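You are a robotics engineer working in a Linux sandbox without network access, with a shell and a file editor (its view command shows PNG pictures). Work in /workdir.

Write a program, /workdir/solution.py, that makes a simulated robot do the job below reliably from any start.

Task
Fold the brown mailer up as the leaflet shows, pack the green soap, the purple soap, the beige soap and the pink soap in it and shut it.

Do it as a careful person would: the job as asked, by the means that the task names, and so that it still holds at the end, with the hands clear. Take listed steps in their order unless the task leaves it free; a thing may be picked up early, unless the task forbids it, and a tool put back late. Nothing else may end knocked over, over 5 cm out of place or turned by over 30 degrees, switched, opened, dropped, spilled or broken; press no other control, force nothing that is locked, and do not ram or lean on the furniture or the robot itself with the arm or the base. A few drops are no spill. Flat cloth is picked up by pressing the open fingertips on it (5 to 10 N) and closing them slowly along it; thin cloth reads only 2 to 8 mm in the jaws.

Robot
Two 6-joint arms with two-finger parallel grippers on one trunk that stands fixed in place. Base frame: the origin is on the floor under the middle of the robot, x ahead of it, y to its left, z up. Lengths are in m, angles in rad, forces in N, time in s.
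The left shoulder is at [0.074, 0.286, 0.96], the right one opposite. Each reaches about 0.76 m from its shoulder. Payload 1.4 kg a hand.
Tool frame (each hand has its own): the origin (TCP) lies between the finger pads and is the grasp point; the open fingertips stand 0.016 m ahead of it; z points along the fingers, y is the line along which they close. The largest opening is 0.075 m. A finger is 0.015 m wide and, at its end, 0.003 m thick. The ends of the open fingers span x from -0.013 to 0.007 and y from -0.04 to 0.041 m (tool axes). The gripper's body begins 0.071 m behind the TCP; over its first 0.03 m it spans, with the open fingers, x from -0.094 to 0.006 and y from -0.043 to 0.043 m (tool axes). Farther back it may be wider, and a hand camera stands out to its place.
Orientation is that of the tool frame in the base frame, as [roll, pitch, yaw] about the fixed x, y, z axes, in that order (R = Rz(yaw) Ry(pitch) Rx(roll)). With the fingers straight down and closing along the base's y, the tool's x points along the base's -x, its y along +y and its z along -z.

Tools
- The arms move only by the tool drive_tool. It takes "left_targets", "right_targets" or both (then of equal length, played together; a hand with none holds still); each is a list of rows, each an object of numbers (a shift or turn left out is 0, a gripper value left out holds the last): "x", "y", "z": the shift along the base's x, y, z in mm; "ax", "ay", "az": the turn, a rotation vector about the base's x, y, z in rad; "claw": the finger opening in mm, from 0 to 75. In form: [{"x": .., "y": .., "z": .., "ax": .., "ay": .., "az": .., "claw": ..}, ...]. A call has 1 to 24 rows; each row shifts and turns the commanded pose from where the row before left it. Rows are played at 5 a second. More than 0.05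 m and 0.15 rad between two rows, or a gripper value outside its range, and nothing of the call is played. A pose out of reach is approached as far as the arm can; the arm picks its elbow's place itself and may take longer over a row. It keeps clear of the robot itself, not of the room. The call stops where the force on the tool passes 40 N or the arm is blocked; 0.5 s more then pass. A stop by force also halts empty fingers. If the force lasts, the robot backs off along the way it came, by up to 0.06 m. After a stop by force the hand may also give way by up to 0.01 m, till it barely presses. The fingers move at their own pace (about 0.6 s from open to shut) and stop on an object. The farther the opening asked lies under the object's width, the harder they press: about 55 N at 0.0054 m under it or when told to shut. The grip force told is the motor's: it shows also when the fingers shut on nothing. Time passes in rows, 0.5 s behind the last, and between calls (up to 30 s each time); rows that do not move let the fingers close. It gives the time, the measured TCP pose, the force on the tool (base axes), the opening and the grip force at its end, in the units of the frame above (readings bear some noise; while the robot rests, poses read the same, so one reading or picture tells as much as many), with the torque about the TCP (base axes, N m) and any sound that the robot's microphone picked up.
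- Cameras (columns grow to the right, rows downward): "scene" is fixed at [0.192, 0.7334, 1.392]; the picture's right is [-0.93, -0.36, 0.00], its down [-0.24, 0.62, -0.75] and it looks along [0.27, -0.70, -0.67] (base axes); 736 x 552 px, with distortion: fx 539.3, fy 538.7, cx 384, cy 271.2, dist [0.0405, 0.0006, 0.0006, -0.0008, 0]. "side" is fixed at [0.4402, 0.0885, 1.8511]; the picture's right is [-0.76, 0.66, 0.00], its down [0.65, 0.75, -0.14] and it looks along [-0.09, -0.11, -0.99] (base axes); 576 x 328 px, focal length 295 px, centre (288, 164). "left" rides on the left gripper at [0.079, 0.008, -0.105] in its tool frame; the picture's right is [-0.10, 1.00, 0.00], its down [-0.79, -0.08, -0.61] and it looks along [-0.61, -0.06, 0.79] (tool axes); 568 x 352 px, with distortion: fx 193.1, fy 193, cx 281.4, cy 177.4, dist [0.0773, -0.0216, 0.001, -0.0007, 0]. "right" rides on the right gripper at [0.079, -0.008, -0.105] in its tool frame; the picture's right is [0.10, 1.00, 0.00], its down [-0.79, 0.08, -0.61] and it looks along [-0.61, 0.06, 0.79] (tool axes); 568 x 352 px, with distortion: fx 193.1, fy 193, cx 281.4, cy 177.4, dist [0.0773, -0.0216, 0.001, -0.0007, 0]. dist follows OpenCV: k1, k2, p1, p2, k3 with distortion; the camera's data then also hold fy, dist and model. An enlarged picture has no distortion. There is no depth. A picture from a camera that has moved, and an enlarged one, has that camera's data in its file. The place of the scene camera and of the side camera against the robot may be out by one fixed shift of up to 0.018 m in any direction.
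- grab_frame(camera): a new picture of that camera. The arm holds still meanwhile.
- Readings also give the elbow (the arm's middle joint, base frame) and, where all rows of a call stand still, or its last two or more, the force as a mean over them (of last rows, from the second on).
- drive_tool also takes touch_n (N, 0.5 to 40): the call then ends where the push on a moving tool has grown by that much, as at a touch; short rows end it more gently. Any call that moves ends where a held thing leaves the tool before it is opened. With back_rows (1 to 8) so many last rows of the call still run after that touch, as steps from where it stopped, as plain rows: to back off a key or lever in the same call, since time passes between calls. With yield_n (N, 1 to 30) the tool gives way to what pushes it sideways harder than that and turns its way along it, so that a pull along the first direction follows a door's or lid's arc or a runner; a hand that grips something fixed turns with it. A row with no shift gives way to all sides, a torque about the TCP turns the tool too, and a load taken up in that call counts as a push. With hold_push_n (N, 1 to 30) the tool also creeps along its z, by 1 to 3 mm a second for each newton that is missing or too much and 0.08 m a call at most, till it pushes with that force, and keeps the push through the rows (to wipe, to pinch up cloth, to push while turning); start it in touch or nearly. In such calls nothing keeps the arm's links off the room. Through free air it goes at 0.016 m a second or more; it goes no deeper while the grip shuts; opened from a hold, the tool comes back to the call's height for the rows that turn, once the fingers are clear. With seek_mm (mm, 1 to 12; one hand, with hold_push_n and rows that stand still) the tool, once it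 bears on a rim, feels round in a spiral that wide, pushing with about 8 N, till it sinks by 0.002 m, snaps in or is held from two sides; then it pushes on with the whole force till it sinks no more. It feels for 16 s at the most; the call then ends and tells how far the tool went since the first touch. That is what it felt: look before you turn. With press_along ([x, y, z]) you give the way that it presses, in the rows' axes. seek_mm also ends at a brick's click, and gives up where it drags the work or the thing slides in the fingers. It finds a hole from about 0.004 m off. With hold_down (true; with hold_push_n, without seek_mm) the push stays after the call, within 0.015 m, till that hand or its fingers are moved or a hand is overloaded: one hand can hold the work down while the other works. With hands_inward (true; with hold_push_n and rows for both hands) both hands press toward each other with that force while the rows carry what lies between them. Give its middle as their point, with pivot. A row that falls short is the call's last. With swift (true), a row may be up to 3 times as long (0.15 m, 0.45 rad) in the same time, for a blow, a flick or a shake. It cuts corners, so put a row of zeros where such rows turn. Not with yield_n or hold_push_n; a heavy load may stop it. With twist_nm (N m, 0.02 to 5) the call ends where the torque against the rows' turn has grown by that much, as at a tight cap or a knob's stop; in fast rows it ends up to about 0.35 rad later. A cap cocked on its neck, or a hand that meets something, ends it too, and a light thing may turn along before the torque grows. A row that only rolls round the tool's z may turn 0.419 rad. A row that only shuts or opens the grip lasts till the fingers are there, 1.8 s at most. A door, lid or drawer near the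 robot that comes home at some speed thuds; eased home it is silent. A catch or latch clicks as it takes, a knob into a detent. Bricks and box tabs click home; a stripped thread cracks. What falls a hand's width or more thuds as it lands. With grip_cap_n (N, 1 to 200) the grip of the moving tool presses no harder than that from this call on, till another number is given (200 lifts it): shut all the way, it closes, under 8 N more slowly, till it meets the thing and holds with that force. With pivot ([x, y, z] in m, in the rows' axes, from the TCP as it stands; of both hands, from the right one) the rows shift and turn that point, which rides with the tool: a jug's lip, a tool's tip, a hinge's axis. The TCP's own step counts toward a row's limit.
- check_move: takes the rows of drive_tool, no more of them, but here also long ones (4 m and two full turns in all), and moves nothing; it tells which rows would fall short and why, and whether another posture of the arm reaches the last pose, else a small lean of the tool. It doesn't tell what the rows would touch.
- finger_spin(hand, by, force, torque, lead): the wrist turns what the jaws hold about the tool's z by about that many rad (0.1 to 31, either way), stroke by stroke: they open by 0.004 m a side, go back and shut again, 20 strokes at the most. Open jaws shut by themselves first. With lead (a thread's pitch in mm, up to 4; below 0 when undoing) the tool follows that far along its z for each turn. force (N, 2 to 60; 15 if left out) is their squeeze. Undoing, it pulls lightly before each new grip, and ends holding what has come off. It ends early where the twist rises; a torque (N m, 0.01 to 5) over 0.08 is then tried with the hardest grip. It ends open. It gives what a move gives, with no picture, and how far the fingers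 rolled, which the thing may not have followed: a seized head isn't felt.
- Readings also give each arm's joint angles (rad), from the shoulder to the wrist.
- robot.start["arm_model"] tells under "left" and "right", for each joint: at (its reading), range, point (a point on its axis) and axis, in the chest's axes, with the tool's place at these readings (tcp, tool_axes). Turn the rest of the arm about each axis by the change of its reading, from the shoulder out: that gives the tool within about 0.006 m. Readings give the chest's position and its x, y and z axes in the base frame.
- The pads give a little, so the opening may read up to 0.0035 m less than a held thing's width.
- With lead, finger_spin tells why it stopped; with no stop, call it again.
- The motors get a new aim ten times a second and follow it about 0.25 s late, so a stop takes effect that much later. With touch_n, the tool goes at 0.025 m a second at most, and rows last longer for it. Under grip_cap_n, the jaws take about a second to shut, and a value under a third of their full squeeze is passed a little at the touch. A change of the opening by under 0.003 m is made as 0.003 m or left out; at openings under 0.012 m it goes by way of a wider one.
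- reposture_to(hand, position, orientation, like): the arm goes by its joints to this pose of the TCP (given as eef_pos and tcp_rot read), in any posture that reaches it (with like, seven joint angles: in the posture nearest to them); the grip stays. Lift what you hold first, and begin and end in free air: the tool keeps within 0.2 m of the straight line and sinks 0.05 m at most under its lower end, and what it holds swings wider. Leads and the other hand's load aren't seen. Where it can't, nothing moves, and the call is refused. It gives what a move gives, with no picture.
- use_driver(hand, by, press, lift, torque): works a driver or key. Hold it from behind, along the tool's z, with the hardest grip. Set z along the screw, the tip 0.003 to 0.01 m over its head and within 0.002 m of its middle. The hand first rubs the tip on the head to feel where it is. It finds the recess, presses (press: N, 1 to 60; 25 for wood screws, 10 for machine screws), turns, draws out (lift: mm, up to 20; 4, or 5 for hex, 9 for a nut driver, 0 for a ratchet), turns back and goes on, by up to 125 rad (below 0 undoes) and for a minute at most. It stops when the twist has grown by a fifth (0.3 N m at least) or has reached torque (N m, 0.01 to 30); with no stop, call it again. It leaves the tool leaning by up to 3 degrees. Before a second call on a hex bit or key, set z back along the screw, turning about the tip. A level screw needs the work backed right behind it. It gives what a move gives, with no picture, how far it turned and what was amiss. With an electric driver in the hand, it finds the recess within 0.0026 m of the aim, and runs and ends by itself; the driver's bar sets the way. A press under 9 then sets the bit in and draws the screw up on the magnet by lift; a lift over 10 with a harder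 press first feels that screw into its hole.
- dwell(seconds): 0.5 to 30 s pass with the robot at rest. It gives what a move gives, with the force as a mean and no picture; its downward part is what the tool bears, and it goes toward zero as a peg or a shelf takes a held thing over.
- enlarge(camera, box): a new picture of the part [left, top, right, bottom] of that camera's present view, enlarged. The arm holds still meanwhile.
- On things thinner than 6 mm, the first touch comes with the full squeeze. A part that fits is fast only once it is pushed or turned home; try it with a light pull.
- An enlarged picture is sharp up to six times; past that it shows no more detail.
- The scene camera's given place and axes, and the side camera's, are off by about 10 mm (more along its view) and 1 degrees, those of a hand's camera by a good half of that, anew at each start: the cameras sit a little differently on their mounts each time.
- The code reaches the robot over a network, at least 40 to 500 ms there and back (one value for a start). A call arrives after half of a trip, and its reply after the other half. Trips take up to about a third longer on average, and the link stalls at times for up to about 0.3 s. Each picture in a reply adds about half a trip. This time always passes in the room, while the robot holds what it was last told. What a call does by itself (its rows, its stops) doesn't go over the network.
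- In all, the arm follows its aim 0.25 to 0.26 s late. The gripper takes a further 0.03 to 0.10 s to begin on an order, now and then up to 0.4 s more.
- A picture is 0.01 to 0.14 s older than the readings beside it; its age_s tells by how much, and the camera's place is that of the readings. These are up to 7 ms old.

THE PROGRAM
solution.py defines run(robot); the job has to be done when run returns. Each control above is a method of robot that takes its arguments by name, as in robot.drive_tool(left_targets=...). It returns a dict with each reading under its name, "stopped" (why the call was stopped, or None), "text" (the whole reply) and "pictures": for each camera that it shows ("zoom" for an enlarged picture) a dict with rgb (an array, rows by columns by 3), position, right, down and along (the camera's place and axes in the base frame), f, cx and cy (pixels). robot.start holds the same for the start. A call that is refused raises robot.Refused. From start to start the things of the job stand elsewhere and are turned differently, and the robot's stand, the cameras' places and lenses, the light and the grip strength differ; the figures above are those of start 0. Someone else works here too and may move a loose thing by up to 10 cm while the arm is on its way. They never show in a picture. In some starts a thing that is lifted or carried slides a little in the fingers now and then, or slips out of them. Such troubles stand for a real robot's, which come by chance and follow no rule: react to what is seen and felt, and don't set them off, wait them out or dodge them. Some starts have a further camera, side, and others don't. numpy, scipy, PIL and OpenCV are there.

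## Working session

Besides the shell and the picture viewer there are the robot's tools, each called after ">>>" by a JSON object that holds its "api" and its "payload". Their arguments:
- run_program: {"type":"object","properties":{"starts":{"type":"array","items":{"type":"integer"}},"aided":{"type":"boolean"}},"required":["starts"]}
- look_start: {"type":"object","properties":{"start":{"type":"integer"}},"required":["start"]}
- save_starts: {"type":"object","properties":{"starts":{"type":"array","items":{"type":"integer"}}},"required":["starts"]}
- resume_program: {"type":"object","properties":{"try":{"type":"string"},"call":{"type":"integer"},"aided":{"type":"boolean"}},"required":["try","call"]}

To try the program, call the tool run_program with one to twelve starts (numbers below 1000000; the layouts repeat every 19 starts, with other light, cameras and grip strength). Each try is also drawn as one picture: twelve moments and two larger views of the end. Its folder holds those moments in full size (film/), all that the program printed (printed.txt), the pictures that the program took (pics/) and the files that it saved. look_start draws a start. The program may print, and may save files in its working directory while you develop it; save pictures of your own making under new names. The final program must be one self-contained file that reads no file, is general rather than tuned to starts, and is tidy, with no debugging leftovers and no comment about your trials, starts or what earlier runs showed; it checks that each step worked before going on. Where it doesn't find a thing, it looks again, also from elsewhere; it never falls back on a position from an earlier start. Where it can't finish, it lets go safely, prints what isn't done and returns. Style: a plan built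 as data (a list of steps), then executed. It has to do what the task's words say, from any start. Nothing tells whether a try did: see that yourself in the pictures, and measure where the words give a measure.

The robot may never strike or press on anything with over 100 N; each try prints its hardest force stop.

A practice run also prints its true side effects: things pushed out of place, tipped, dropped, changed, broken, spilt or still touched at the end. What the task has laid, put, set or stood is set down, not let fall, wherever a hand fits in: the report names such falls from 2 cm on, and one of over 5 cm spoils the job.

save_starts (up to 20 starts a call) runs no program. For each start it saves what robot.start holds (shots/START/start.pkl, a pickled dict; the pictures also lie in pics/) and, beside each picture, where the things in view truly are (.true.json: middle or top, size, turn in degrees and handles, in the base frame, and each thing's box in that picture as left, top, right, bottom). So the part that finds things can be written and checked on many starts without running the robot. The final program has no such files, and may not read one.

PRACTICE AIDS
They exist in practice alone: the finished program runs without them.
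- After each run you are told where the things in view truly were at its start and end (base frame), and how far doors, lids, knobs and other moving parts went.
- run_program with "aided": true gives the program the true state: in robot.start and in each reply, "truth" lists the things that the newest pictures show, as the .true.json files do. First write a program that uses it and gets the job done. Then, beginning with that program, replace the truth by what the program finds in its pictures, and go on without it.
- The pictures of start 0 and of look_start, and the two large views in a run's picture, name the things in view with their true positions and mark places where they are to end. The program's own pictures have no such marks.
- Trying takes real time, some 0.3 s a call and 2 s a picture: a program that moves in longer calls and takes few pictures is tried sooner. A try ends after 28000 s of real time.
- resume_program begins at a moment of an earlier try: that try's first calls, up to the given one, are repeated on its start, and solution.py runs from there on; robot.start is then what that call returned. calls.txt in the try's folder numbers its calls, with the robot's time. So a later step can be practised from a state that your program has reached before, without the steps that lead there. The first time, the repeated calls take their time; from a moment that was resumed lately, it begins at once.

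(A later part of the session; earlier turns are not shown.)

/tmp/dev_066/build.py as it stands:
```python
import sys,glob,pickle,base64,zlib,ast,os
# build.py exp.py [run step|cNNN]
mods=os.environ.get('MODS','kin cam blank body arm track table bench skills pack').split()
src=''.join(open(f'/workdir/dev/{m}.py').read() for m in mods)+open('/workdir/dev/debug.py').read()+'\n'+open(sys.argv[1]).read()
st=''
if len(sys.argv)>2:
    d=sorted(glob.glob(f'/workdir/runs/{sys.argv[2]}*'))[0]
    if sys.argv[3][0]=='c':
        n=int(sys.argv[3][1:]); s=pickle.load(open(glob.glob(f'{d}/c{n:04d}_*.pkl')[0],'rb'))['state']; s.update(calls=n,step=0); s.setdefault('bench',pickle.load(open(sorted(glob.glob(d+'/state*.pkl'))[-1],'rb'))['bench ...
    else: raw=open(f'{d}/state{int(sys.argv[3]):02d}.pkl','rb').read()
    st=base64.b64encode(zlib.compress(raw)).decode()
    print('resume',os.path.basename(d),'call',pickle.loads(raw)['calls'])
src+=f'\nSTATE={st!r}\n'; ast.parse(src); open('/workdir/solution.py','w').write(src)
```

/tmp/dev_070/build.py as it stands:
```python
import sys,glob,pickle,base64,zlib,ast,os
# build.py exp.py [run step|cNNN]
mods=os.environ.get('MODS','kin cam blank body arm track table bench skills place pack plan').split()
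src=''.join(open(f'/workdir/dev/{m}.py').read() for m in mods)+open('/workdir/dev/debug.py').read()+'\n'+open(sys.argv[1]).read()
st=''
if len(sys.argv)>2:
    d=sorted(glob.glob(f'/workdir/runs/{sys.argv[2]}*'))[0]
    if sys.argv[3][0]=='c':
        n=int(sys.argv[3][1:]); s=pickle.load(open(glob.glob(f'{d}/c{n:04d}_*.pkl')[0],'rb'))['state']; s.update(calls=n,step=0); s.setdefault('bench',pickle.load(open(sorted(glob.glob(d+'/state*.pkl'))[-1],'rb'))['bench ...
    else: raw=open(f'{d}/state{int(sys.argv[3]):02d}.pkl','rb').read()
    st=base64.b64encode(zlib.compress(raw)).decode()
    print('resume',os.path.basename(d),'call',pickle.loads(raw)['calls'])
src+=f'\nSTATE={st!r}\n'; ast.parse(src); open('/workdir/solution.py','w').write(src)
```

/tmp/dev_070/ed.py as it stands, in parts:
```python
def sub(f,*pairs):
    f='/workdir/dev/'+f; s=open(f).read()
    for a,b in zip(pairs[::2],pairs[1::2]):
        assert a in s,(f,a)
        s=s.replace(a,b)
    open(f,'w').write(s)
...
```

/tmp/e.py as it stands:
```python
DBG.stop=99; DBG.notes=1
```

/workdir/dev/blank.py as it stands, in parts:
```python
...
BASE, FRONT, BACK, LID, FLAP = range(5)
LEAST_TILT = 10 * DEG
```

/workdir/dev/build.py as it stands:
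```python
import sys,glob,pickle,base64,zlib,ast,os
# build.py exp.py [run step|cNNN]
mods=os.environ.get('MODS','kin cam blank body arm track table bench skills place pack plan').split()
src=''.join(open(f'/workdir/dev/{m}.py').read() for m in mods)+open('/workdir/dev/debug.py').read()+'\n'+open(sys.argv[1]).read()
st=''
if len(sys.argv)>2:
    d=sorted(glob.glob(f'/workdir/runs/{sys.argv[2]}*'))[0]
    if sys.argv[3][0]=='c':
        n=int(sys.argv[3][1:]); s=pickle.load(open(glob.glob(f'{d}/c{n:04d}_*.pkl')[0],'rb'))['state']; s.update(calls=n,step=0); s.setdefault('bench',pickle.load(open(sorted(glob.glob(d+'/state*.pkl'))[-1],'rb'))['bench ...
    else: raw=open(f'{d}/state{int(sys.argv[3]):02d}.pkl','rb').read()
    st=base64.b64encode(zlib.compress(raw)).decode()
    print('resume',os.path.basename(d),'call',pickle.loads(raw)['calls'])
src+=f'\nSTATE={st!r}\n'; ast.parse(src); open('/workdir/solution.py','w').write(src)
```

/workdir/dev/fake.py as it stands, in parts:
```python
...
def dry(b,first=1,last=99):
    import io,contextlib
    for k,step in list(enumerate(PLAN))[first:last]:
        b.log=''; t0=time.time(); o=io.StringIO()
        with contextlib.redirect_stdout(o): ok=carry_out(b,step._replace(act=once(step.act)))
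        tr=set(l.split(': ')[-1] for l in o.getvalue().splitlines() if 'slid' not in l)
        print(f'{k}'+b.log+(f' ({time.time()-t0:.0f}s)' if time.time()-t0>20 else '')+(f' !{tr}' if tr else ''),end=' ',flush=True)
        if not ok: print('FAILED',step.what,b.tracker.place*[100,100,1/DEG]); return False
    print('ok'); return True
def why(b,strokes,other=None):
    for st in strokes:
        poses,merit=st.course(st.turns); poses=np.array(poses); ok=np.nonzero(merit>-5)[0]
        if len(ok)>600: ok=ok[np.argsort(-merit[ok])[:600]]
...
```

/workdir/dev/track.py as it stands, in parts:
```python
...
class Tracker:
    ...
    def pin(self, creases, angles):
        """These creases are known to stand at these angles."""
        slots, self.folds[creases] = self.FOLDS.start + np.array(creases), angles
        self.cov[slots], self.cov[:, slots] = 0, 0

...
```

```bash
cd /workdir; python3 - <<'E'
import sys; sys.path.insert(0,'dev')
from ed import *
sub('track','''            return False
        for sight in sights:
            inside''','''            return False
        if self.folds[BASE] < LEAST_TILT / 2:
            self.pin([BASE], 0)
        for sight in sights:
            inside''')
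E
cat dev/ed.py; for d in runs/071_start*; do echo $d $(grep -A2 " pinch at" $d/log.txt | grep -E "pinch|up tip" | cut -c1-100 | sed 's/  */ /g; s/^ c[0-9]* //' | head -4 | tr '\n' '|'); done; for d in runs/06[7-9]_start* runs/070_start*; do grep -A2 " pinch at" $d/log.txt | grep -E "pinch|up tip" | cut -c1-100 | sed 's/  */ /g; s/^ c[0-9]* //' | paste - - | grep "fw=" | sed "s|^|$(basename $d) |"; done; cat dev/pics.py
```

```text
def sub(f,*pairs):
    f='/workdir/dev/'+f; s=open(f).read()
    for a,b in zip(pairs[::2],pairs[1::2]):
        assert a in s,(f,a)
        s=s.replace(a,b)
    open(f,'w').write(s)
def between(f,a,b,new):
    f='/workdir/dev/'+f; s=open(f).read(); i=s.index(a); j=s.index(b,i+1) if b else len(s)
    open(f,'w').write(s[:i]+new+s[j:])
runs/071_start0 pinch at[347 203 -62] l s2.8 z[ 0 0 -10] x[-10 0 0] |. up tip[ 51.9 -68.5 19.2] w54.3 g5 F[ 2 3 -16] fw=0(47)|
runs/071_start1 pinch at[434 120 -19] l s2.9 z[ 0 0 -10] x[-10 0 0] |. up tip[-53.6 -65.9 16.5] w52.1 g0 F[ 0 3 -15] fw=0(6)|
runs/071_start10 pinch at[427 242 -56] l s2.7 z[ 2 0 -10] x[-10 0 -2] |. up tip[-27.7 -65.2 17.5] w52.2 g0 F[ 1 2 -16] fw=0(4)|
runs/071_start11 pinch at[ 376 157 -108] l s2.3 z[ 1 0 -10] x[10 0 1] |. up tip[-26.9 -65.8 19. ] w52.6 g0 F[ 0 -1 -20] fw=0(4)|pinch at[ 376 156 -109] l s1.9 z[ -2 0 -10] x[10 0 -2] |. up tip[-56. -68.1 20.6] w54.6 g5 F[ -1 0 -19] fw=4(52)|
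runs/071_start13 pinch at[478 268 -96] l s-0.4 z[-3 0 -9] x[-9 0 3] |. up tip[-54.3 -65.3 13.9] w51.1 g0 F[ 0 -1 -20] fw=0(3)|
runs/071_start16 pinch at[398 165 -76] l s2.6 z[ 3 0 -10] x[-10 0 -3] |. up tip[ 23.9 -68.4 23.4] w51.5 g0 F[ 1 4 -15] fw=0(18)|pinch at[416 165 -72] l s2.4 z[ 0 3 -10] x[ 0 -10 -3] |. up tip[94.3 75. 19.4] w50.0 g5 F[-6 -1 -9] rbe=0(41) M(405,173,0,-71,0)|
runs/071_start2 pinch at[ 360 137 -114] l s2.2 z[ 1 0 -10] x[10 0 1] |. up tip[-25.6 -65.3 20.2] w52.4 g0 F[ 0 -1 -21] fw=0(20)|
runs/071_start5 pinch at[437 175 -94] l s1.7 z[ 5 0 -9] x[-9 0 -5] |. up tip[ 53.5 -68.6 18.1] w51.5 g0 F[ 0 3 -15] fw=0(17)|
067_start11 pinch at[ 378 153 -108] l s1.9 z[ 1 0 -10] x[10 0 1] 	. up tip[ 22.6 -69.4 15.9] w51.8 g0 F[ 0 2 -16] fw=0(16)
067_start11 pinch at[ 380 155 -108] r s0.6 z[-3 0 -9] x[ 9 0 -3] 	. up tip[ 55.4 -63.1 22.9] w54.3 g2 F[ 1 3 -17] fw=16(59)
067_start11 pinch at[ 382 151 -108] r s0.8 z[-3 0 -9] x[ 9 0 -3] 	. up tip[ 55.7 -61.9 21.2] w49.0 g5 F[ 0 3 -16] fw=25(68)
067_start11 pinch at[ 385 150 -108] r s0.8 z[-4 0 -9] x[ 9 0 -4] 	. up tip[ 54.6 -40.5 10.3] w17.6 g0 F[ 1 1 -19] fw=31(130)
067_start11 pinch at[ 383 148 -108] r s0.7 z[-6 0 -8] x[ 8 0 -6] 	. up tip[ 23.6 -18.2 15.1] w23.5 g6 F[ 2 1 -22] fw=67(144) rfe=0(-16) lfe=0(-16)
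067_start13 pinch at[462 238 -95] l s0.7 z[ 3 0 -10] x[10 0 3] 	. up tip[ 54.8 -71.3 17.3] w57.3 g5 F[ 0 -1 -21] fw=0(46)
067_start13 pinch at[459 231 -71] l s0.4 z[ 6 0 -8] x[-8 0 -6] 	. up tip[ 54.5 -58.4 20.9] w52.6 g0 F[ 0 2 -17] fw=19(77)
067_start13 pinch at[478 287 -70] l s1.6 z[ 2 0 -10] x[10 0 2] 	. up tip[ 22.2 -64.7 15.4] w52.3 g0 F[ 0 1 -15] fw=-2(75)
067_start13 pinch at[468 268 -64] l s0.5 z[ 6 0 -8] x[-8 0 -6] 	. up tip[ 53. -49.8 19.8] w50.3 g0 F[ 1 1 -17] fw=24(88)
067_start13 pinch at[468 290 -66] l s1.8 z[ 1 0 -10] x[10 0 1] 	. up tip[-28.6 -74.7 15.9] w51.1 g0 F[ 0 3 -14] fw=1(14) M(459,287,0,-67,0)
068_start13 pinch at[475 268 -97] l s0.5 z[ -3 0 -10] x[-10 0 3] 	. up tip[-54.8 -64.9 13.6] w51.1 g0 F[ 0 -1 -20] fw=-2(3)
068_start13 pinch at[474 267 -96] l s0.5 z[ -3 0 -10] x[-10 0 3] 	. up tip[-56.4 -68.8 13.7] w50.3 g0 F[ 0 0 -20] fw=1(15)
068_start13 pinch at[475 266 -96] l s0.5 z[ -3 0 -10] x[-10 0 3] 	. up tip[-55.9 -71.4 14.1] w52.6 g4 F[ 1 -1 -20] fw=12(58)
070_start0 pinch at[347 203 -62] l s2.8 z[ 0 0 -10] x[-10 0 0] 	. up tip[ 52.1 -66. 18.4] w51.5 g0 F[ 1 2 -16] fw=0(4)
070_start0 pinch at[346 204 -63] l s1.9 z[ -1 0 -10] x[-10 0 1] 	. up tip[ 57.5 -73.4 18.1] w50.5 g4 F[ 2 4 -14] fw=4(49)
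070_start13 pinch at[478 268 -97] l s-0.4 z[-3 0 -9] x[-9 0 3] 	. up tip[-56.2 -68.1 16.8] w53.0 g0 F[ 0 -1 -20] fw=0(4)
070_start13 pinch at[474 268 -96] l s-0.7 z[ -3 0 -10] x[-10 0 3] 	. up tip[-54.3 -71.7 15. ] w56.9 g5 F[ 0 -1 -21] fw=5(49) M(479,270,0,-96,0)
import sys,os; sys.path.insert(0,'/workdir/dev')
from lib import *
ims=[]
for c in map(int,sys.argv[2:]):
    d=pickle.load(open(glob.glob(f'/workdir/runs/{sys.argv[1]}*/c{c:04d}_*.pkl')[0],'rb')); im=cv2.imdecode(d['rgb'],1); cv2.putText(im,str(c),(4,14),0,0.5,(255,255,0)); ims.append(im)
montage(ims,cols=int(os.environ.get('C',3)))Traceback (most recent call last):
  File "<stdin>", line 3, in <module>
  File "/workdir/dev/ed.py", line 2, in sub
    f='/workdir/dev/'+f; s=open(f).read()
                           ~~~~^^^
FileNotFoundError: [Errno 2] No such file or directory: '/workdir/dev/track'
```

```bash
cd /workdir; python3 - <<'E'
import sys; sys.path.insert(0,'dev')
from ed import *
sub('track.py','''            return False
        for sight in sights:
            inside''','''            return False
        if self.folds[BASE] < LEAST_TILT / 2:
            self.pin([BASE], 0)
        for sight in sights:
            inside''')
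E
grep -n "folds\[BASE\]\|x\[3\]\|best\[3\]" dev/*.py | cut -c1-170; python3 dev/build.py /tmp/e.py; cat /tmp/dry.txt | cut -c1-300
```

```text
dev/place.py:134:        self.work(station, *([lambda: self.held_back_wall("back wall")] if self.tracker.folds[BASE] else jobs))
dev/skills.py:156:        states = [self.tracker.folds.copy()] + [self.folded({})] * bool(self.tracker.folds[BASE])
dev/track.py:166:            if x[3] and not LEAST_TILT < x[3] < x[3 + BACK] + LEAST_TILT:
dev/track.py:191:        if not best[3]:
dev/track.py:259:        if self.folds[BASE] < LEAST_TILT / 2:
L0: 1Pb 2 3C(36,8,-84)Pb 4PB 5Ht 6b 7B 8b 9c(40,4,-94)r 10B 11R 12C(42,8,-44)t 13t 14t 15t 16C(42,4,-84)b 17B 18T 19C(42,8,-34)S 20S 21t ok
L13: 1Pb 2C(44,21,-86)Pb 3 4PC(46,15,-6)B 5TTT 6C(46,15,-116)b 7B 8b 9C(44,15,-96)r 10B 11R 12c(46,11,-56)t 13t 14tt 15tt 16b 17C(44,11,-86)B 18T 19S 20C(46,11,-56)S 21t ok
L14: 1Pb 2 3C(34,11,-42)PC(30,15,-62)b 4PB 5C(34,15,-42)HC(30,19,-112)TT 6b 7C(36,17,-132)B 8b 9C(40,23,-102)r 10c(40,11,-102)B 11R 12c(40,9,-52)t 13tt 14tt 15T 16b 17b 18T 19S 20S 21t ok
L7: 1Pb 2C(33,26,-123)Pc(37,30,-143)B 3 4PB 5C(31,30,-73)C(37,18,-23)HC(33,26,-53)TT (22s) 6b 7C(41,24,-53)B 8b 9C(41,20,-83)r 10B 11R 12C(45,16,-43)t 13t 14T 15T 16C(43,16,-93)b 17B 18T 19S 20C(45,14,-23)S 21t ok
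L4: 1PPb 2C(32,18,-74)C(38,14,-44)b 3 4PB 5Hc(34,12,-104)T 6b 7B 8b 9c(38,10,-94)r 10B 11R 12c(42,8,-44)t 13t 14t 15t 16C(40,6,-74)b 17B 18T 19C(42,8,-34)S 20S 21t ok
L5: 1Pb 2 3Pb 4PB 5C(42,14,-116)htT 6b 7B 8b 9r 10c(42,8,-96)B 11R 12c(44,8,-46)t 13t 14t 15t 16b 17bbbb (24s) !{'no free way for the right hand'} 18T 19S 20S 21t ok
```

```bash
cd /workdir; sed -i 's|self.folds\[BASE\] < LEAST_TILT / 2|self.folds[BASE] <= LEAST_TILT|' dev/track.py; python3 dev/build.py /tmp/e.py; grep -c "<= LEAST_TILT" solution.py
```

```text
1
```

>>> {"api": "run_program", "payload": {"starts": [0,1,2,5,10,13], "aided": true}}

```text
start 0: the program ran to its end; ended at 1162 s after 758 calls; force stops 0; side effects: none; picture: runs/072_start0/film.png
truly, at the start (base frame, m): brown mailer middle [0.339, 0.204, 0.741], turned -64.0 degrees; green soap middle [0.52, -0.24, 0.754], turned 100.0 degrees; brown mailer inside top [0.342, 0.206, 0.742], turned -64.0 degrees; purple soap middle [0.5, -0.164, 0.754], turned 103.0 degrees; beige soap middle [0.45, -0.258, 0.754], turned 106.0 degrees; pink soap middle [0.43, -0.182, 0.754], turned 109.0 degrees; brown mailer right front ear middle [0.314, 0.071, 0.741], turned to -0.0 degrees (shut 90.0, open 0.0); brown mailer front wall middle [0.265, 0.168, 0.741], turned to 0.0 degrees (shut 90.0, open 0.0); brown mailer right outer wall middle [0.388, 0.102, 0.741], turned to -0.0 degrees (shut 90.0, open 0.0); brown mailer right wall top middle [0.401, 0.076, 0.741], turned to 0.0 degrees (shut 90.0, open 0.0); brown mailer right inner wall middle [0.414, 0.05, 0.741], turned to 0.0 degrees (shut 90.0, open 0.0); brown mailer left front ear middle [0.218, 0.266, 0.741], turned to -0.0 degrees (shut 90.0,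 open 0.0); brown mailer right back ear middle [0.459, 0.142, 0.741], turned to 0.0 degrees (shut 90.0, open 0.0); brown mailer back wall middle [0.413, 0.24, 0.741], turned to -0.0 degrees (shut 90.0, open 0.0); brown mailer left outer wall middle [0.289, 0.306, 0.741], turned to -0.0 degrees (shut 90.0, open 0.0); brown mailer left wall top middle [0.276, 0.332, 0.741], turned to 0.0 degrees (shut 90.0, open 0.0)
truly, at the end (base frame, m): brown mailer middle [0.355, 0.058, 0.741], turned -97.0 degrees; green soap middle [0.52, -0.24, 0.754], turned 100.0 degrees; brown mailer inside top [0.359, 0.057, 0.742], turned -97.0 degrees; purple soap middle [0.5, -0.164, 0.754], turned 103.0 degrees; beige soap middle [0.45, -0.258, 0.754], turned 106.0 degrees; pink soap middle [0.43, -0.182, 0.754], turned 109.0 degrees; brown mailer left inner wall middle [0.375, 0.228, 0.742], turned to -0.0 degrees (shut 90.0, open 0.0); brown mailer left wall top middle [0.372, 0.199, 0.742], turned to -0.0 degrees (shut 90.0, open 0.0); brown mailer left front ear middle [0.33, 0.151, 0.769], turned to 75.5 degrees (shut 90.0, open 0.0); brown mailer left outer wall middle [0.368, 0.17, 0.741], turned to 0.5 degrees (shut 90.0, open 0.0); green soap tray middle [0.475, -0.211, 0.745], turned 105.0 degrees; brown mailer left back ear middle [0.419, 0.141, 0.776], turned to 76.3 degrees (shut 90.0, open 0.0); pink face cloth middle [0.61, 0.644, 0.758], its own corners [[0.585, 0.66, 0.743], [0.484, 0.636, 0.745], [0.524, 0.619, 0.763], [0.68, 0.566, 0.743]], 36% lying open; brown mailer left lid wing middle [0.493, 0.138, 0.824], turned to 0.2 degrees (shut 90.0, open 0.0); brown mailer front wall middle [0.296, 0.065, 0.767], turned to 83.1 degrees (shut 90.0, open 0.0)
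truly, parts that move: brown mailer right front ear turns from 90 (shut) to 0 (open) degrees: -0 at the start, -23 to 146.8 on the way, 81.2 at the end; brown mailer front wall turns from 90 (shut) to 0 (open) degrees: 0 at the start, 0 to 145.6 on the way, 83.1 at the end; brown mailer right outer wall turns from 90 (shut) to 0 (open) degrees: -0 at the start, -0 to 90.5 on the way, 49.9 at the end; brown mailer right wall top turns from 90 (shut) to 0 (open) degrees: 0 at the start, 0 to 89 on the way, 41 at the end; brown mailer right inner wall turns from 90 (shut) to 0 (open) degrees: 0 at the start, 0 to 108.3 on the way, 58.4 at the end; brown mailer left front ear turns from 90 (shut) to 0 (open) degrees: -0 at the start, -22.7 to 140.1 on the way, 75.5 at the end; brown mailer right back ear turns from 90 (shut) to 0 (open) degrees: 0 at the start, 0 to 143.7 on the way, 78.7 at the end; brown mailer back wall turns from 90 (shut) to 0 (open) degrees: -0 at the start, -0 to 90.5 on the way, 49.7 at the end
FAIL t1162 real1928  0 1ppbb 2 3cpb 4pb 5hct 6b 7b 8b 9rrrrr

start 1: the program ran to its end; ended at 1252 s after 744 calls; force stops 2, the hardest at 57 N; side effects: none; picture: runs/072_start1/film.png
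truly, at the start (base frame, m): brown mailer middle [0.437, 0.117, 0.741], turned -19.0 degrees; green soap middle [0.524, -0.123, 0.754], turned -177.0 degrees; brown mailer inside top [0.439, 0.121, 0.742], turned -19.0 degrees; purple soap middle [0.447, -0.133, 0.754], turned -174.0 degrees; beige soap middle [0.533, -0.194, 0.754], turned -171.0 degrees; pink soap middle [0.456, -0.204, 0.754], turned -168.0 degrees; brown mailer left front ear middle [0.308, 0.077, 0.741], turned to -0.0 degrees (shut 90.0, open 0.0); brown mailer left wall top middle [0.303, 0.164, 0.741], turned to 0.0 degrees (shut 90.0, open 0.0); brown mailer left inner wall middle [0.276, 0.174, 0.741], turned to 0.0 degrees (shut 90.0, open 0.0); brown mailer left outer wall middle [0.33, 0.155, 0.741], turned to -0.0 degrees (shut 90.0, open 0.0); brown mailer front wall middle [0.41, 0.04, 0.741], turned to 0.0 degrees (shut 90.0, open 0.0); brown mailer left back ear middle [0.362, 0.23, 0.741], turned to 0.0 degrees (shut 90.0, open 0.0); brown mailer back wall middle [0.465, 0.195, 0.741], turned to -0.0 degrees (shut 90.0, open 0.0); brown mailer right front ear middle [0.513, 0.005, 0.741], turned to -0.0 degrees (shut 90.0, open 0.0); brown mailer left lid wing middle [0.401, 0.305, 0.741], turned to 0.0 degrees (shut 90.0, open 0.0); brown mailer right outer wall middle [0.545, 0.08, 0.741], turned to -0.0 degrees (shut 90.0, open 0.0)
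truly, at the end (base frame, m): brown mailer middle [0.357, 0.164, 0.784], turned -71.0 degrees; green soap middle [0.524, -0.123, 0.754], turned -177.0 degrees; brown mailer inside top [0.361, 0.165, 0.782], turned -71.0 degrees; purple soap middle [0.447, -0.133, 0.754], turned -174.0 degrees; beige soap middle [0.533, -0.194, 0.754], turned -171.0 degrees; pink soap middle [0.456, -0.204, 0.754], turned -168.0 degrees; brown mailer left inner wall middle [0.304, 0.326, 0.785], turned to 0.0 degrees (shut 90.0, open 0.0); brown mailer left wall top middle [0.312, 0.299, 0.785], turned to 0.0 degrees (shut 90.0, open 0.0); brown mailer left front ear middle [0.327, 0.249, 0.83], turned to 75.6 degrees (shut 90.0, open 0.0); brown mailer left outer wall middle [0.321, 0.272, 0.784], turned to 0.7 degrees (shut 90.0, open 0.0); brown mailer left back ear middle [0.387, 0.267, 0.765], turned to 80.1 degrees (shut 90.0, open 0.0); brown mailer left lid wing middle [0.464, 0.302, 0.742], turned to 1.4 degrees (shut 90.0, open 0.0); brown mailer front wall middle [0.339, 0.158, 0.847], turned to 81.4 degrees (shut 90.0, open 0.0); brown mailer back wall middle [0.417, 0.184, 0.741], turned to 49.8 degrees (shut 90.0, open 0.0); brown mailer lid middle [0.493, 0.21, 0.741], turned to 0.0 degrees (shut 90.0, open 0.0); brown mailer tuck flap middle [0.567, 0.234, 0.741], turned to 0.0 degrees (shut 90.0, open 0.0)
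truly, parts that move: brown mailer left front ear turns from 90 (shut) to 0 (open) degrees: -0 at the start, -26.1 to 136.7 on the way, 75.6 at the end; brown mailer left wall top turns from 90 (shut) to 0 (open) degrees: 0 at the start, 0 to 0 on the way, 0 at the end; brown mailer left inner wall turns from 90 (shut) to 0 (open) degrees: 0 at the start, 0 to 0 on the way, 0 at the end; brown mailer left outer wall turns from 90 (shut) to 0 (open) degrees: -0 at the start, -0 to 0.8 on the way, 0.7 at the end; brown mailer front wall turns from 90 (shut) to 0 (open) degrees: 0 at the start, 0 to 146.9 on the way, 81.4 at the end; brown mailer left back ear turns from 90 (shut) to 0 (open) degrees: 0 at the start, 0 to 143.9 on the way, 80.1 at the end; brown mailer back wall turns from 90 (shut) to 0 (open) degrees: -0 at the start, -0 to 91.8 on the way, 49.8 at the end; brown mailer right front ear turns from 90 (shut) to 0 (open) degrees: -0 at the start, -26.4 to 142.8 on the way, 80.1 at the end
FAIL t1252 real1915  0 1ppb 2 3cpb 4pb 5t 6b 7b 8bcbbbb 9cr!cr!

start 2: the program ran to its end; ended at 1897 s after 1107 calls; force stops 0; side effects: none; picture: runs/072_start2/film.png
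truly, at the start (base frame, m): brown mailer middle [0.356, 0.137, 0.741], turned -114.0 degrees; green soap middle [0.367, -0.236, 0.754], turned -153.0 degrees; brown mailer inside top [0.359, 0.136, 0.742], turned -114.0 degrees; purple soap middle [0.301, -0.276, 0.754], turned -150.0 degrees; beige soap middle [0.405, -0.297, 0.754], turned -147.0 degrees; pink soap middle [0.338, -0.338, 0.754], turned -144.0 degrees; brown mailer right wall top middle [0.298, 0.007, 0.741], turned to 0.0 degrees (shut 90.0, open 0.0); brown mailer right inner wall middle [0.286, -0.019, 0.741], turned to 0.0 degrees (shut 90.0, open 0.0); brown mailer right outer wall middle [0.31, 0.034, 0.741], turned to -0.0 degrees (shut 90.0, open 0.0); brown mailer right front ear middle [0.237, 0.071, 0.741], turned to -0.0 degrees (shut 90.0, open 0.0); brown mailer right back ear middle [0.386, 0.005, 0.741], turned to 0.0 degrees (shut 90.0, open 0.0); brown mailer front wall middle [0.281, 0.171, 0.741], turned to 0.0 degrees (shut 90.0, open 0.0); green soap tray middle [0.353, -0.287, 0.745], turned -148.0 degrees; brown mailer back wall middle [0.431, 0.104, 0.741], turned to -0.0 degrees (shut 90.0, open 0.0); brown mailer right lid wing middle [0.468, -0.018, 0.741], turned to 0.0 degrees (shut 90.0, open 0.0); brown mailer lid middle [0.505, 0.071, 0.741], turned to -0.0 degrees (shut 90.0, open 0.0)
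truly, at the end (base frame, m): brown mailer middle [0.496, 0.163, 0.741], turned -31.0 degrees; green soap middle [0.474, 0.197, 0.752], turned -30.0 degrees; brown mailer inside top [0.498, 0.166, 0.742], turned -31.0 degrees; purple soap middle [0.535, 0.169, 0.752], turned -30.0 degrees; beige soap middle [0.452, 0.161, 0.752], turned -32.0 degrees; pink soap middle [0.51, 0.133, 0.752], turned -33.0 degrees; green soap tray middle [0.353, -0.287, 0.745], turned -148.0 degrees; brown mailer left lid wing middle [0.434, 0.211, 0.832], turned to 86.9 degrees (shut 90.0, open 0.0); brown mailer left back ear middle [0.44, 0.233, 0.766], turned to 89.5 degrees (shut 90.0, open 0.0); brown mailer left wall top middle [0.424, 0.206, 0.794], turned to 85.9 degrees (shut 90.0, open 0.0); brown mailer left outer wall middle [0.421, 0.207, 0.768], turned to 89.5 degrees (shut 90.0, open 0.0); brown mailer left inner wall middle [0.426, 0.204, 0.768], turned to 93.3 degrees (shut 90.0, open 0.0); brown mailer lid middle [0.51, 0.185, 0.84], turned to 30.9 degrees (shut 90.0, open 0.0); pink face cloth middle [0.61, 0.594, 0.758], its own corners [[0.585, 0.61, 0.743], [0.484, 0.586, 0.745], [0.524, 0.569, 0.763], [0.68, 0.516, 0.743]], 36% lying open; brown mailer left front ear middle [0.408, 0.179, 0.766], turned to 89.5 degrees (shut 90.0, open 0.0); brown mailer tuck flap middle [0.483, 0.141, 0.893], turned to 43.0 degrees (shut 90.0, open 0.0)
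truly, parts that move: brown mailer right wall top turns from 90 (shut) to 0 (open) degrees: 0 at the start, -1.3 to 99.2 on the way, 85.3 at the end; brown mailer right inner wall turns from 90 (shut) to 0 (open) degrees: 0 at the start, -1.1 to 107.9 on the way, 94 at the end; brown mailer right outer wall turns from 90 (shut) to 0 (open) degrees: -0 at the start, -0 to 90.4 on the way, 89.5 at the end; brown mailer right front ear turns from 90 (shut) to 0 (open) degrees: -0 at the start, -29.2 to 150.4 on the way, 89.5 at the end; brown mailer right back ear turns from 90 (shut) to 0 (open) degrees: 0 at the start, 0 to 144.5 on the way, 89.5 at the end; brown mailer front wall turns from 90 (shut) to 0 (open) degrees: 0 at the start, 0 to 148.5 on the way, 90.3 at the end; brown mailer back wall turns from 90 (shut) to 0 (open) degrees: -0 at the start, -0.1 to 91.5 on the way, 91.1 at the end; brown mailer right lid wing turns from 90 (shut) to 0 (open) degrees: 0 at the start, 0 to 157 on the way, 87.9 at the end
FAIL t1897 real2834  0 1ppbb 2 3pb 4pb 5hct 6b 7b 8b 9crr 10b 11rr 12ct 13t 14t! 15t 16cb 17b 18t 19csssss

start 5: the program ran to its end; ended at 1468 s after 727 calls; force stops 0; side effects: none; picture: runs/072_start5/film.png
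truly, at the start (base frame, m): brown mailer middle [0.437, 0.179, 0.741], turned -96.0 degrees; green soap middle [0.427, -0.162, 0.754], turned -24.0 degrees; brown mailer inside top [0.441, 0.179, 0.742], turned -96.0 degrees; purple soap middle [0.5, -0.188, 0.754], turned -21.0 degrees; beige soap middle [0.451, -0.094, 0.754], turned -18.0 degrees; pink soap middle [0.524, -0.12, 0.754], turned -15.0 degrees; green soap tray middle [0.475, -0.141, 0.745], turned -20.0 degrees; brown mailer front wall middle [0.355, 0.187, 0.741], turned to 0.0 degrees (shut 90.0, open 0.0); brown mailer right front ear middle [0.346, 0.079, 0.741], turned to -0.0 degrees (shut 90.0, open 0.0); brown mailer right inner wall middle [0.421, 0.009, 0.741], turned to 0.0 degrees (shut 90.0, open 0.0); brown mailer left front ear middle [0.367, 0.295, 0.741], turned to -0.0 degrees (shut 90.0, open 0.0); brown mailer right outer wall middle [0.426, 0.066, 0.741], turned to -0.0 degrees (shut 90.0, open 0.0); brown mailer right wall top middle [0.423, 0.037, 0.741], turned to 0.0 degrees (shut 90.0, open 0.0); brown mailer left outer wall middle [0.448, 0.292, 0.741], turned to -0.0 degrees (shut 90.0, open 0.0); brown mailer left wall top middle [0.451, 0.321, 0.741], turned to 0.0 degrees (shut 90.0, open 0.0); brown mailer back wall middle [0.519, 0.171, 0.741], turned to -0.0 degrees (shut 90.0, open 0.0)
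truly, at the end (base frame, m): brown mailer middle [0.42, 0.064, 0.741], turned -73.0 degrees; green soap middle [0.449, -0.218, 0.754], turned -2.0 degrees; brown mailer inside top [0.424, 0.066, 0.742], turned -73.0 degrees; purple soap middle [0.527, -0.215, 0.754], turned 1.0 degrees; beige soap middle [0.446, -0.146, 0.754], turned 4.0 degrees; pink soap middle [0.524, -0.143, 0.754], turned 7.0 degrees; brown mailer left inner wall middle [0.371, 0.228, 0.742], turned to 0.1 degrees (shut 90.0, open 0.0); brown mailer left lid wing middle [0.46, 0.177, 0.849], turned to 0.1 degrees (shut 90.0, open 0.0); brown mailer left wall top middle [0.379, 0.201, 0.742], turned to -0.0 degrees (shut 90.0, open 0.0); brown mailer left outer wall middle [0.388, 0.173, 0.741], turned to 0.5 degrees (shut 90.0, open 0.0); brown mailer left back ear middle [0.429, 0.158, 0.769], turned to 83.2 degrees (shut 90.0, open 0.0); brown mailer left front ear middle [0.36, 0.141, 0.769], turned to 75.3 degrees (shut 90.0, open 0.0); green soap tray middle [0.487, -0.181, 0.745], turned 3.0 degrees; brown mailer tuck flap middle [0.497, 0.087, 0.925], turned to -0.0 degrees (shut 90.0, open 0.0); brown mailer lid middle [0.487, 0.084, 0.848], turned to -0.6 degrees (shut 90.0, open 0.0)
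truly, parts that move: brown mailer front wall turns from 90 (shut) to 0 (open) degrees: 0 at the start, 0 to 148.2 on the way, 83.2 at the end; brown mailer right front ear turns from 90 (shut) to 0 (open) degrees: -0 at the start, -27.7 to 142.6 on the way, 89.4 at the end; brown mailer right inner wall turns from 90 (shut) to 0 (open) degrees: 0 at the start, 0 to 110.3 on the way, 102.5 at the end; brown mailer left front ear turns from 90 (shut) to 0 (open) degrees: -0 at the start, -27.7 to 144.7 on the way, 75.3 at the end; brown mailer right outer wall turns from 90 (shut) to 0 (open) degrees: -0 at the start, -0 to 90.4 on the way, 89.6 at the end; brown mailer right wall top turns from 90 (shut) to 0 (open) degrees: 0 at the start, 0 to 88.7 on the way, 76.5 at the end; brown mailer left outer wall turns from 90 (shut) to 0 (open) degrees: -0 at the start, -0 to 1.3 on the way, 0.5 at the end; brown mailer left wall top turns from 90 (shut) to 0 (open) degrees: 0 at the start, -0.1 to 0 on the way, -0 at the end
FAIL t1467 real2522  0 1pbb 2 3cpb 4pb 5h 6b 7b 8b 9crrrrr

start 10: the program ran to its end; ended at 1316 s after 819 calls; force stops 0; side effects: none; picture: runs/072_start10/film.png
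truly, at the start (base frame, m): brown mailer middle [0.428, 0.243, 0.741], turned -56.0 degrees; green soap middle [0.436, -0.173, 0.754], turned -24.0 degrees; brown mailer inside top [0.431, 0.245, 0.742], turned -56.0 degrees; purple soap middle [0.51, -0.198, 0.754], turned -21.0 degrees; beige soap middle [0.46, -0.105, 0.754], turned -18.0 degrees; pink soap middle [0.533, -0.13, 0.754], turned -15.0 degrees; brown mailer front wall middle [0.359, 0.197, 0.741], turned to 0.0 degrees (shut 90.0, open 0.0); brown mailer left front ear middle [0.3, 0.288, 0.741], turned to -0.0 degrees (shut 90.0, open 0.0); brown mailer right front ear middle [0.421, 0.108, 0.741], turned to -0.0 degrees (shut 90.0, open 0.0); brown mailer left outer wall middle [0.365, 0.337, 0.741], turned to -0.0 degrees (shut 90.0, open 0.0); brown mailer right outer wall middle [0.491, 0.149, 0.741], turned to -0.0 degrees (shut 90.0, open 0.0); brown mailer left wall top middle [0.348, 0.362, 0.741], turned to 0.0 degrees (shut 90.0, open 0.0); brown mailer back wall middle [0.496, 0.289, 0.741], turned to -0.0 degrees (shut 90.0, open 0.0); brown mailer right wall top middle [0.507, 0.125, 0.741], turned to 0.0 degrees (shut 90.0, open 0.0); brown mailer left inner wall middle [0.333, 0.385, 0.741], turned to 0.0 degrees (shut 90.0, open 0.0); brown mailer left back ear middle [0.435, 0.379, 0.741], turned to 0.0 degrees (shut 90.0, open 0.0)
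truly, at the end (base frame, m): brown mailer middle [0.416, 0.067, 0.741], turned -88.0 degrees; green soap middle [0.436, -0.173, 0.754], turned -24.0 degrees; brown mailer inside top [0.42, 0.067, 0.742], turned -88.0 degrees; purple soap middle [0.51, -0.198, 0.754], turned -21.0 degrees; beige soap middle [0.46, -0.105, 0.754], turned -18.0 degrees; pink soap middle [0.533, -0.13, 0.754], turned -15.0 degrees; brown mailer left inner wall middle [0.409, 0.235, 0.759], turned to 3.2 degrees (shut 90.0, open 0.0); brown mailer left wall top middle [0.41, 0.209, 0.745], turned to 21.8 degrees (shut 90.0, open 0.0); brown mailer left lid wing middle [0.474, 0.166, 0.85], turned to 0.3 degrees (shut 90.0, open 0.0); brown mailer left outer wall middle [0.411, 0.181, 0.743], turned to 3.1 degrees (shut 90.0, open 0.0); brown mailer left front ear middle [0.38, 0.155, 0.767], turned to 78.1 degrees (shut 90.0, open 0.0); brown mailer left back ear middle [0.445, 0.156, 0.767], turned to 81.1 degrees (shut 90.0, open 0.0); green soap tray middle [0.485, -0.152, 0.745], turned -19.0 degrees; brown mailer tuck flap middle [0.483, 0.07, 0.926], turned to -0.0 degrees (shut 90.0, open 0.0); brown mailer lid middle [0.478, 0.07, 0.849], turned to -0.3 degrees (shut 90.0, open 0.0); pink face cloth middle [0.66, 0.694, 0.758], its own corners [[0.635, 0.71, 0.743], [0.534, 0.686, 0.745], [0.574, 0.669, 0.763], [0.73, 0.616, 0.743]], 36% lying open
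truly, parts that move: brown mailer front wall turns from 90 (shut) to 0 (open) degrees: 0 at the start, 0 to 148.1 on the way, 88.9 at the end; brown mailer left front ear turns from 90 (shut) to 0 (open) degrees: -0 at the start, -27.7 to 143.8 on the way, 78.1 at the end; brown mailer right front ear turns from 90 (shut) to 0 (open) degrees: -0 at the start, -27.7 to 142.7 on the way, 89.5 at the end; brown mailer left outer wall turns from 90 (shut) to 0 (open) degrees: -0 at the start, -0 to 18.3 on the way, 3.1 at the end; brown mailer right outer wall turns from 90 (shut) to 0 (open) degrees: -0 at the start, -0 to 90.5 on the way, 89.5 at the end; brown mailer left wall top turns from 90 (shut) to 0 (open) degrees: 0 at the start, 0 to 47.3 on the way, 21.8 at the end; brown mailer back wall turns from 90 (shut) to 0 (open) degrees: -0 at the start, -0.1 to 91.8 on the way, 86.9 at the end; brown mailer right wall top turns from 90 (shut) to 0 (open) degrees: 0 at the start, 0 to 99.8 on the way, 83.3 at the end
FAIL t1316 real2145  0 1pbb 2 3cpb 4pb 5ch 6b 7b 8b 9crr 10bbbbb

start 13: the program ran to its end; ended at 1327 s after 744 calls; force stops 0; side effects: none; picture: runs/072_start13/film.png
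truly, at the start (base frame, m): brown mailer middle [0.482, 0.269, 0.741], turned -96.0 degrees; green soap middle [0.527, -0.05, 0.754], turned -55.0 degrees; brown mailer inside top [0.486, 0.268, 0.742], turned -96.0 degrees; purple soap middle [0.577, -0.11, 0.754], turned -52.0 degrees; beige soap middle [0.583, -0.004, 0.754], turned -49.0 degrees; pink soap middle [0.633, -0.064, 0.754], turned -46.0 degrees; brown mailer right front ear middle [0.39, 0.169, 0.741], turned to -0.0 degrees (shut 90.0, open 0.0); brown mailer front wall middle [0.401, 0.278, 0.741], turned to 0.0 degrees (shut 90.0, open 0.0); brown mailer right outer wall middle [0.47, 0.156, 0.741], turned to -0.0 degrees (shut 90.0, open 0.0); brown mailer right wall top middle [0.467, 0.127, 0.741], turned to 0.0 degrees (shut 90.0, open 0.0); brown mailer right inner wall middle [0.463, 0.098, 0.741], turned to 0.0 degrees (shut 90.0, open 0.0); brown mailer left front ear middle [0.414, 0.386, 0.741], turned to -0.0 degrees (shut 90.0, open 0.0); brown mailer right back ear middle [0.551, 0.151, 0.741], turned to 0.0 degrees (shut 90.0, open 0.0); brown mailer back wall middle [0.564, 0.259, 0.741], turned to -0.0 degrees (shut 90.0, open 0.0); brown mailer left outer wall middle [0.495, 0.381, 0.741], turned to -0.0 degrees (shut 90.0, open 0.0); brown mailer left wall top middle [0.498, 0.41, 0.741], turned to 0.0 degrees (shut 90.0, open 0.0)
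truly, at the end (base frame, m): brown mailer middle [0.446, 0.144, 0.741], turned -88.0 degrees; green soap middle [0.527, -0.05, 0.754], turned -55.0 degrees; brown mailer inside top [0.45, 0.145, 0.742], turned -88.0 degrees; purple soap middle [0.577, -0.11, 0.754], turned -52.0 degrees; beige soap middle [0.583, -0.004, 0.754], turned -49.0 degrees; pink soap middle [0.633, -0.064, 0.754], turned -46.0 degrees; brown mailer left inner wall middle [0.44, 0.316, 0.741], turned to -0.0 degrees (shut 90.0, open 0.0); brown mailer left wall top middle [0.441, 0.287, 0.741], turned to 0.2 degrees (shut 90.0, open 0.0); brown mailer left front ear middle [0.409, 0.233, 0.767], turned to 75.9 degrees (shut 90.0, open 0.0); brown mailer left outer wall middle [0.442, 0.258, 0.741], turned to 0.0 degrees (shut 90.0, open 0.0); brown mailer left back ear middle [0.498, 0.235, 0.776], turned to 80.0 degrees (shut 90.0, open 0.0); brown mailer left lid wing middle [0.572, 0.246, 0.822], turned to 0.1 degrees (shut 90.0, open 0.0); brown mailer front wall middle [0.389, 0.142, 0.767], turned to 87.6 degrees (shut 90.0, open 0.0); brown mailer back wall middle [0.52, 0.147, 0.761], turned to 47.5 degrees (shut 90.0, open 0.0); brown mailer lid middle [0.575, 0.149, 0.821], turned to 0.1 degrees (shut 90.0, open 0.0); brown mailer tuck flap middle [0.627, 0.151, 0.878], turned to -0.0 degrees (shut 90.0, open 0.0)
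truly, parts that move: brown mailer right front ear turns from 90 (shut) to 0 (open) degrees: -0 at the start, -27.8 to 139.7 on the way, 85 at the end; brown mailer front wall turns from 90 (shut) to 0 (open) degrees: 0 at the start, 0 to 148.2 on the way, 87.6 at the end; brown mailer right outer wall turns from 90 (shut) to 0 (open) degrees: -0 at the start, -0 to 90.6 on the way, 50.5 at the end; brown mailer right wall top turns from 90 (shut) to 0 (open) degrees: 0 at the start, 0 to 59.9 on the way, 32.3 at the end; brown mailer right inner wall turns from 90 (shut) to 0 (open) degrees: 0 at the start, 0 to 126.3 on the way, 69.6 at the end; brown mailer left front ear turns from 90 (shut) to 0 (open) degrees: -0 at the start, -27.7 to 142 on the way, 75.9 at the end; brown mailer right back ear turns from 90 (shut) to 0 (open) degrees: 0 at the start, 0 to 142.3 on the way, 83.7 at the end; brown mailer back wall turns from 90 (shut) to 0 (open) degrees: -0 at the start, -0.1 to 92.2 on the way, 47.5 at the end
FAIL t1327 real1991  0 1ppbb 2 3cpb 4ppb 5ch 6cb 7b 8b 9crr!r!r!r!
```

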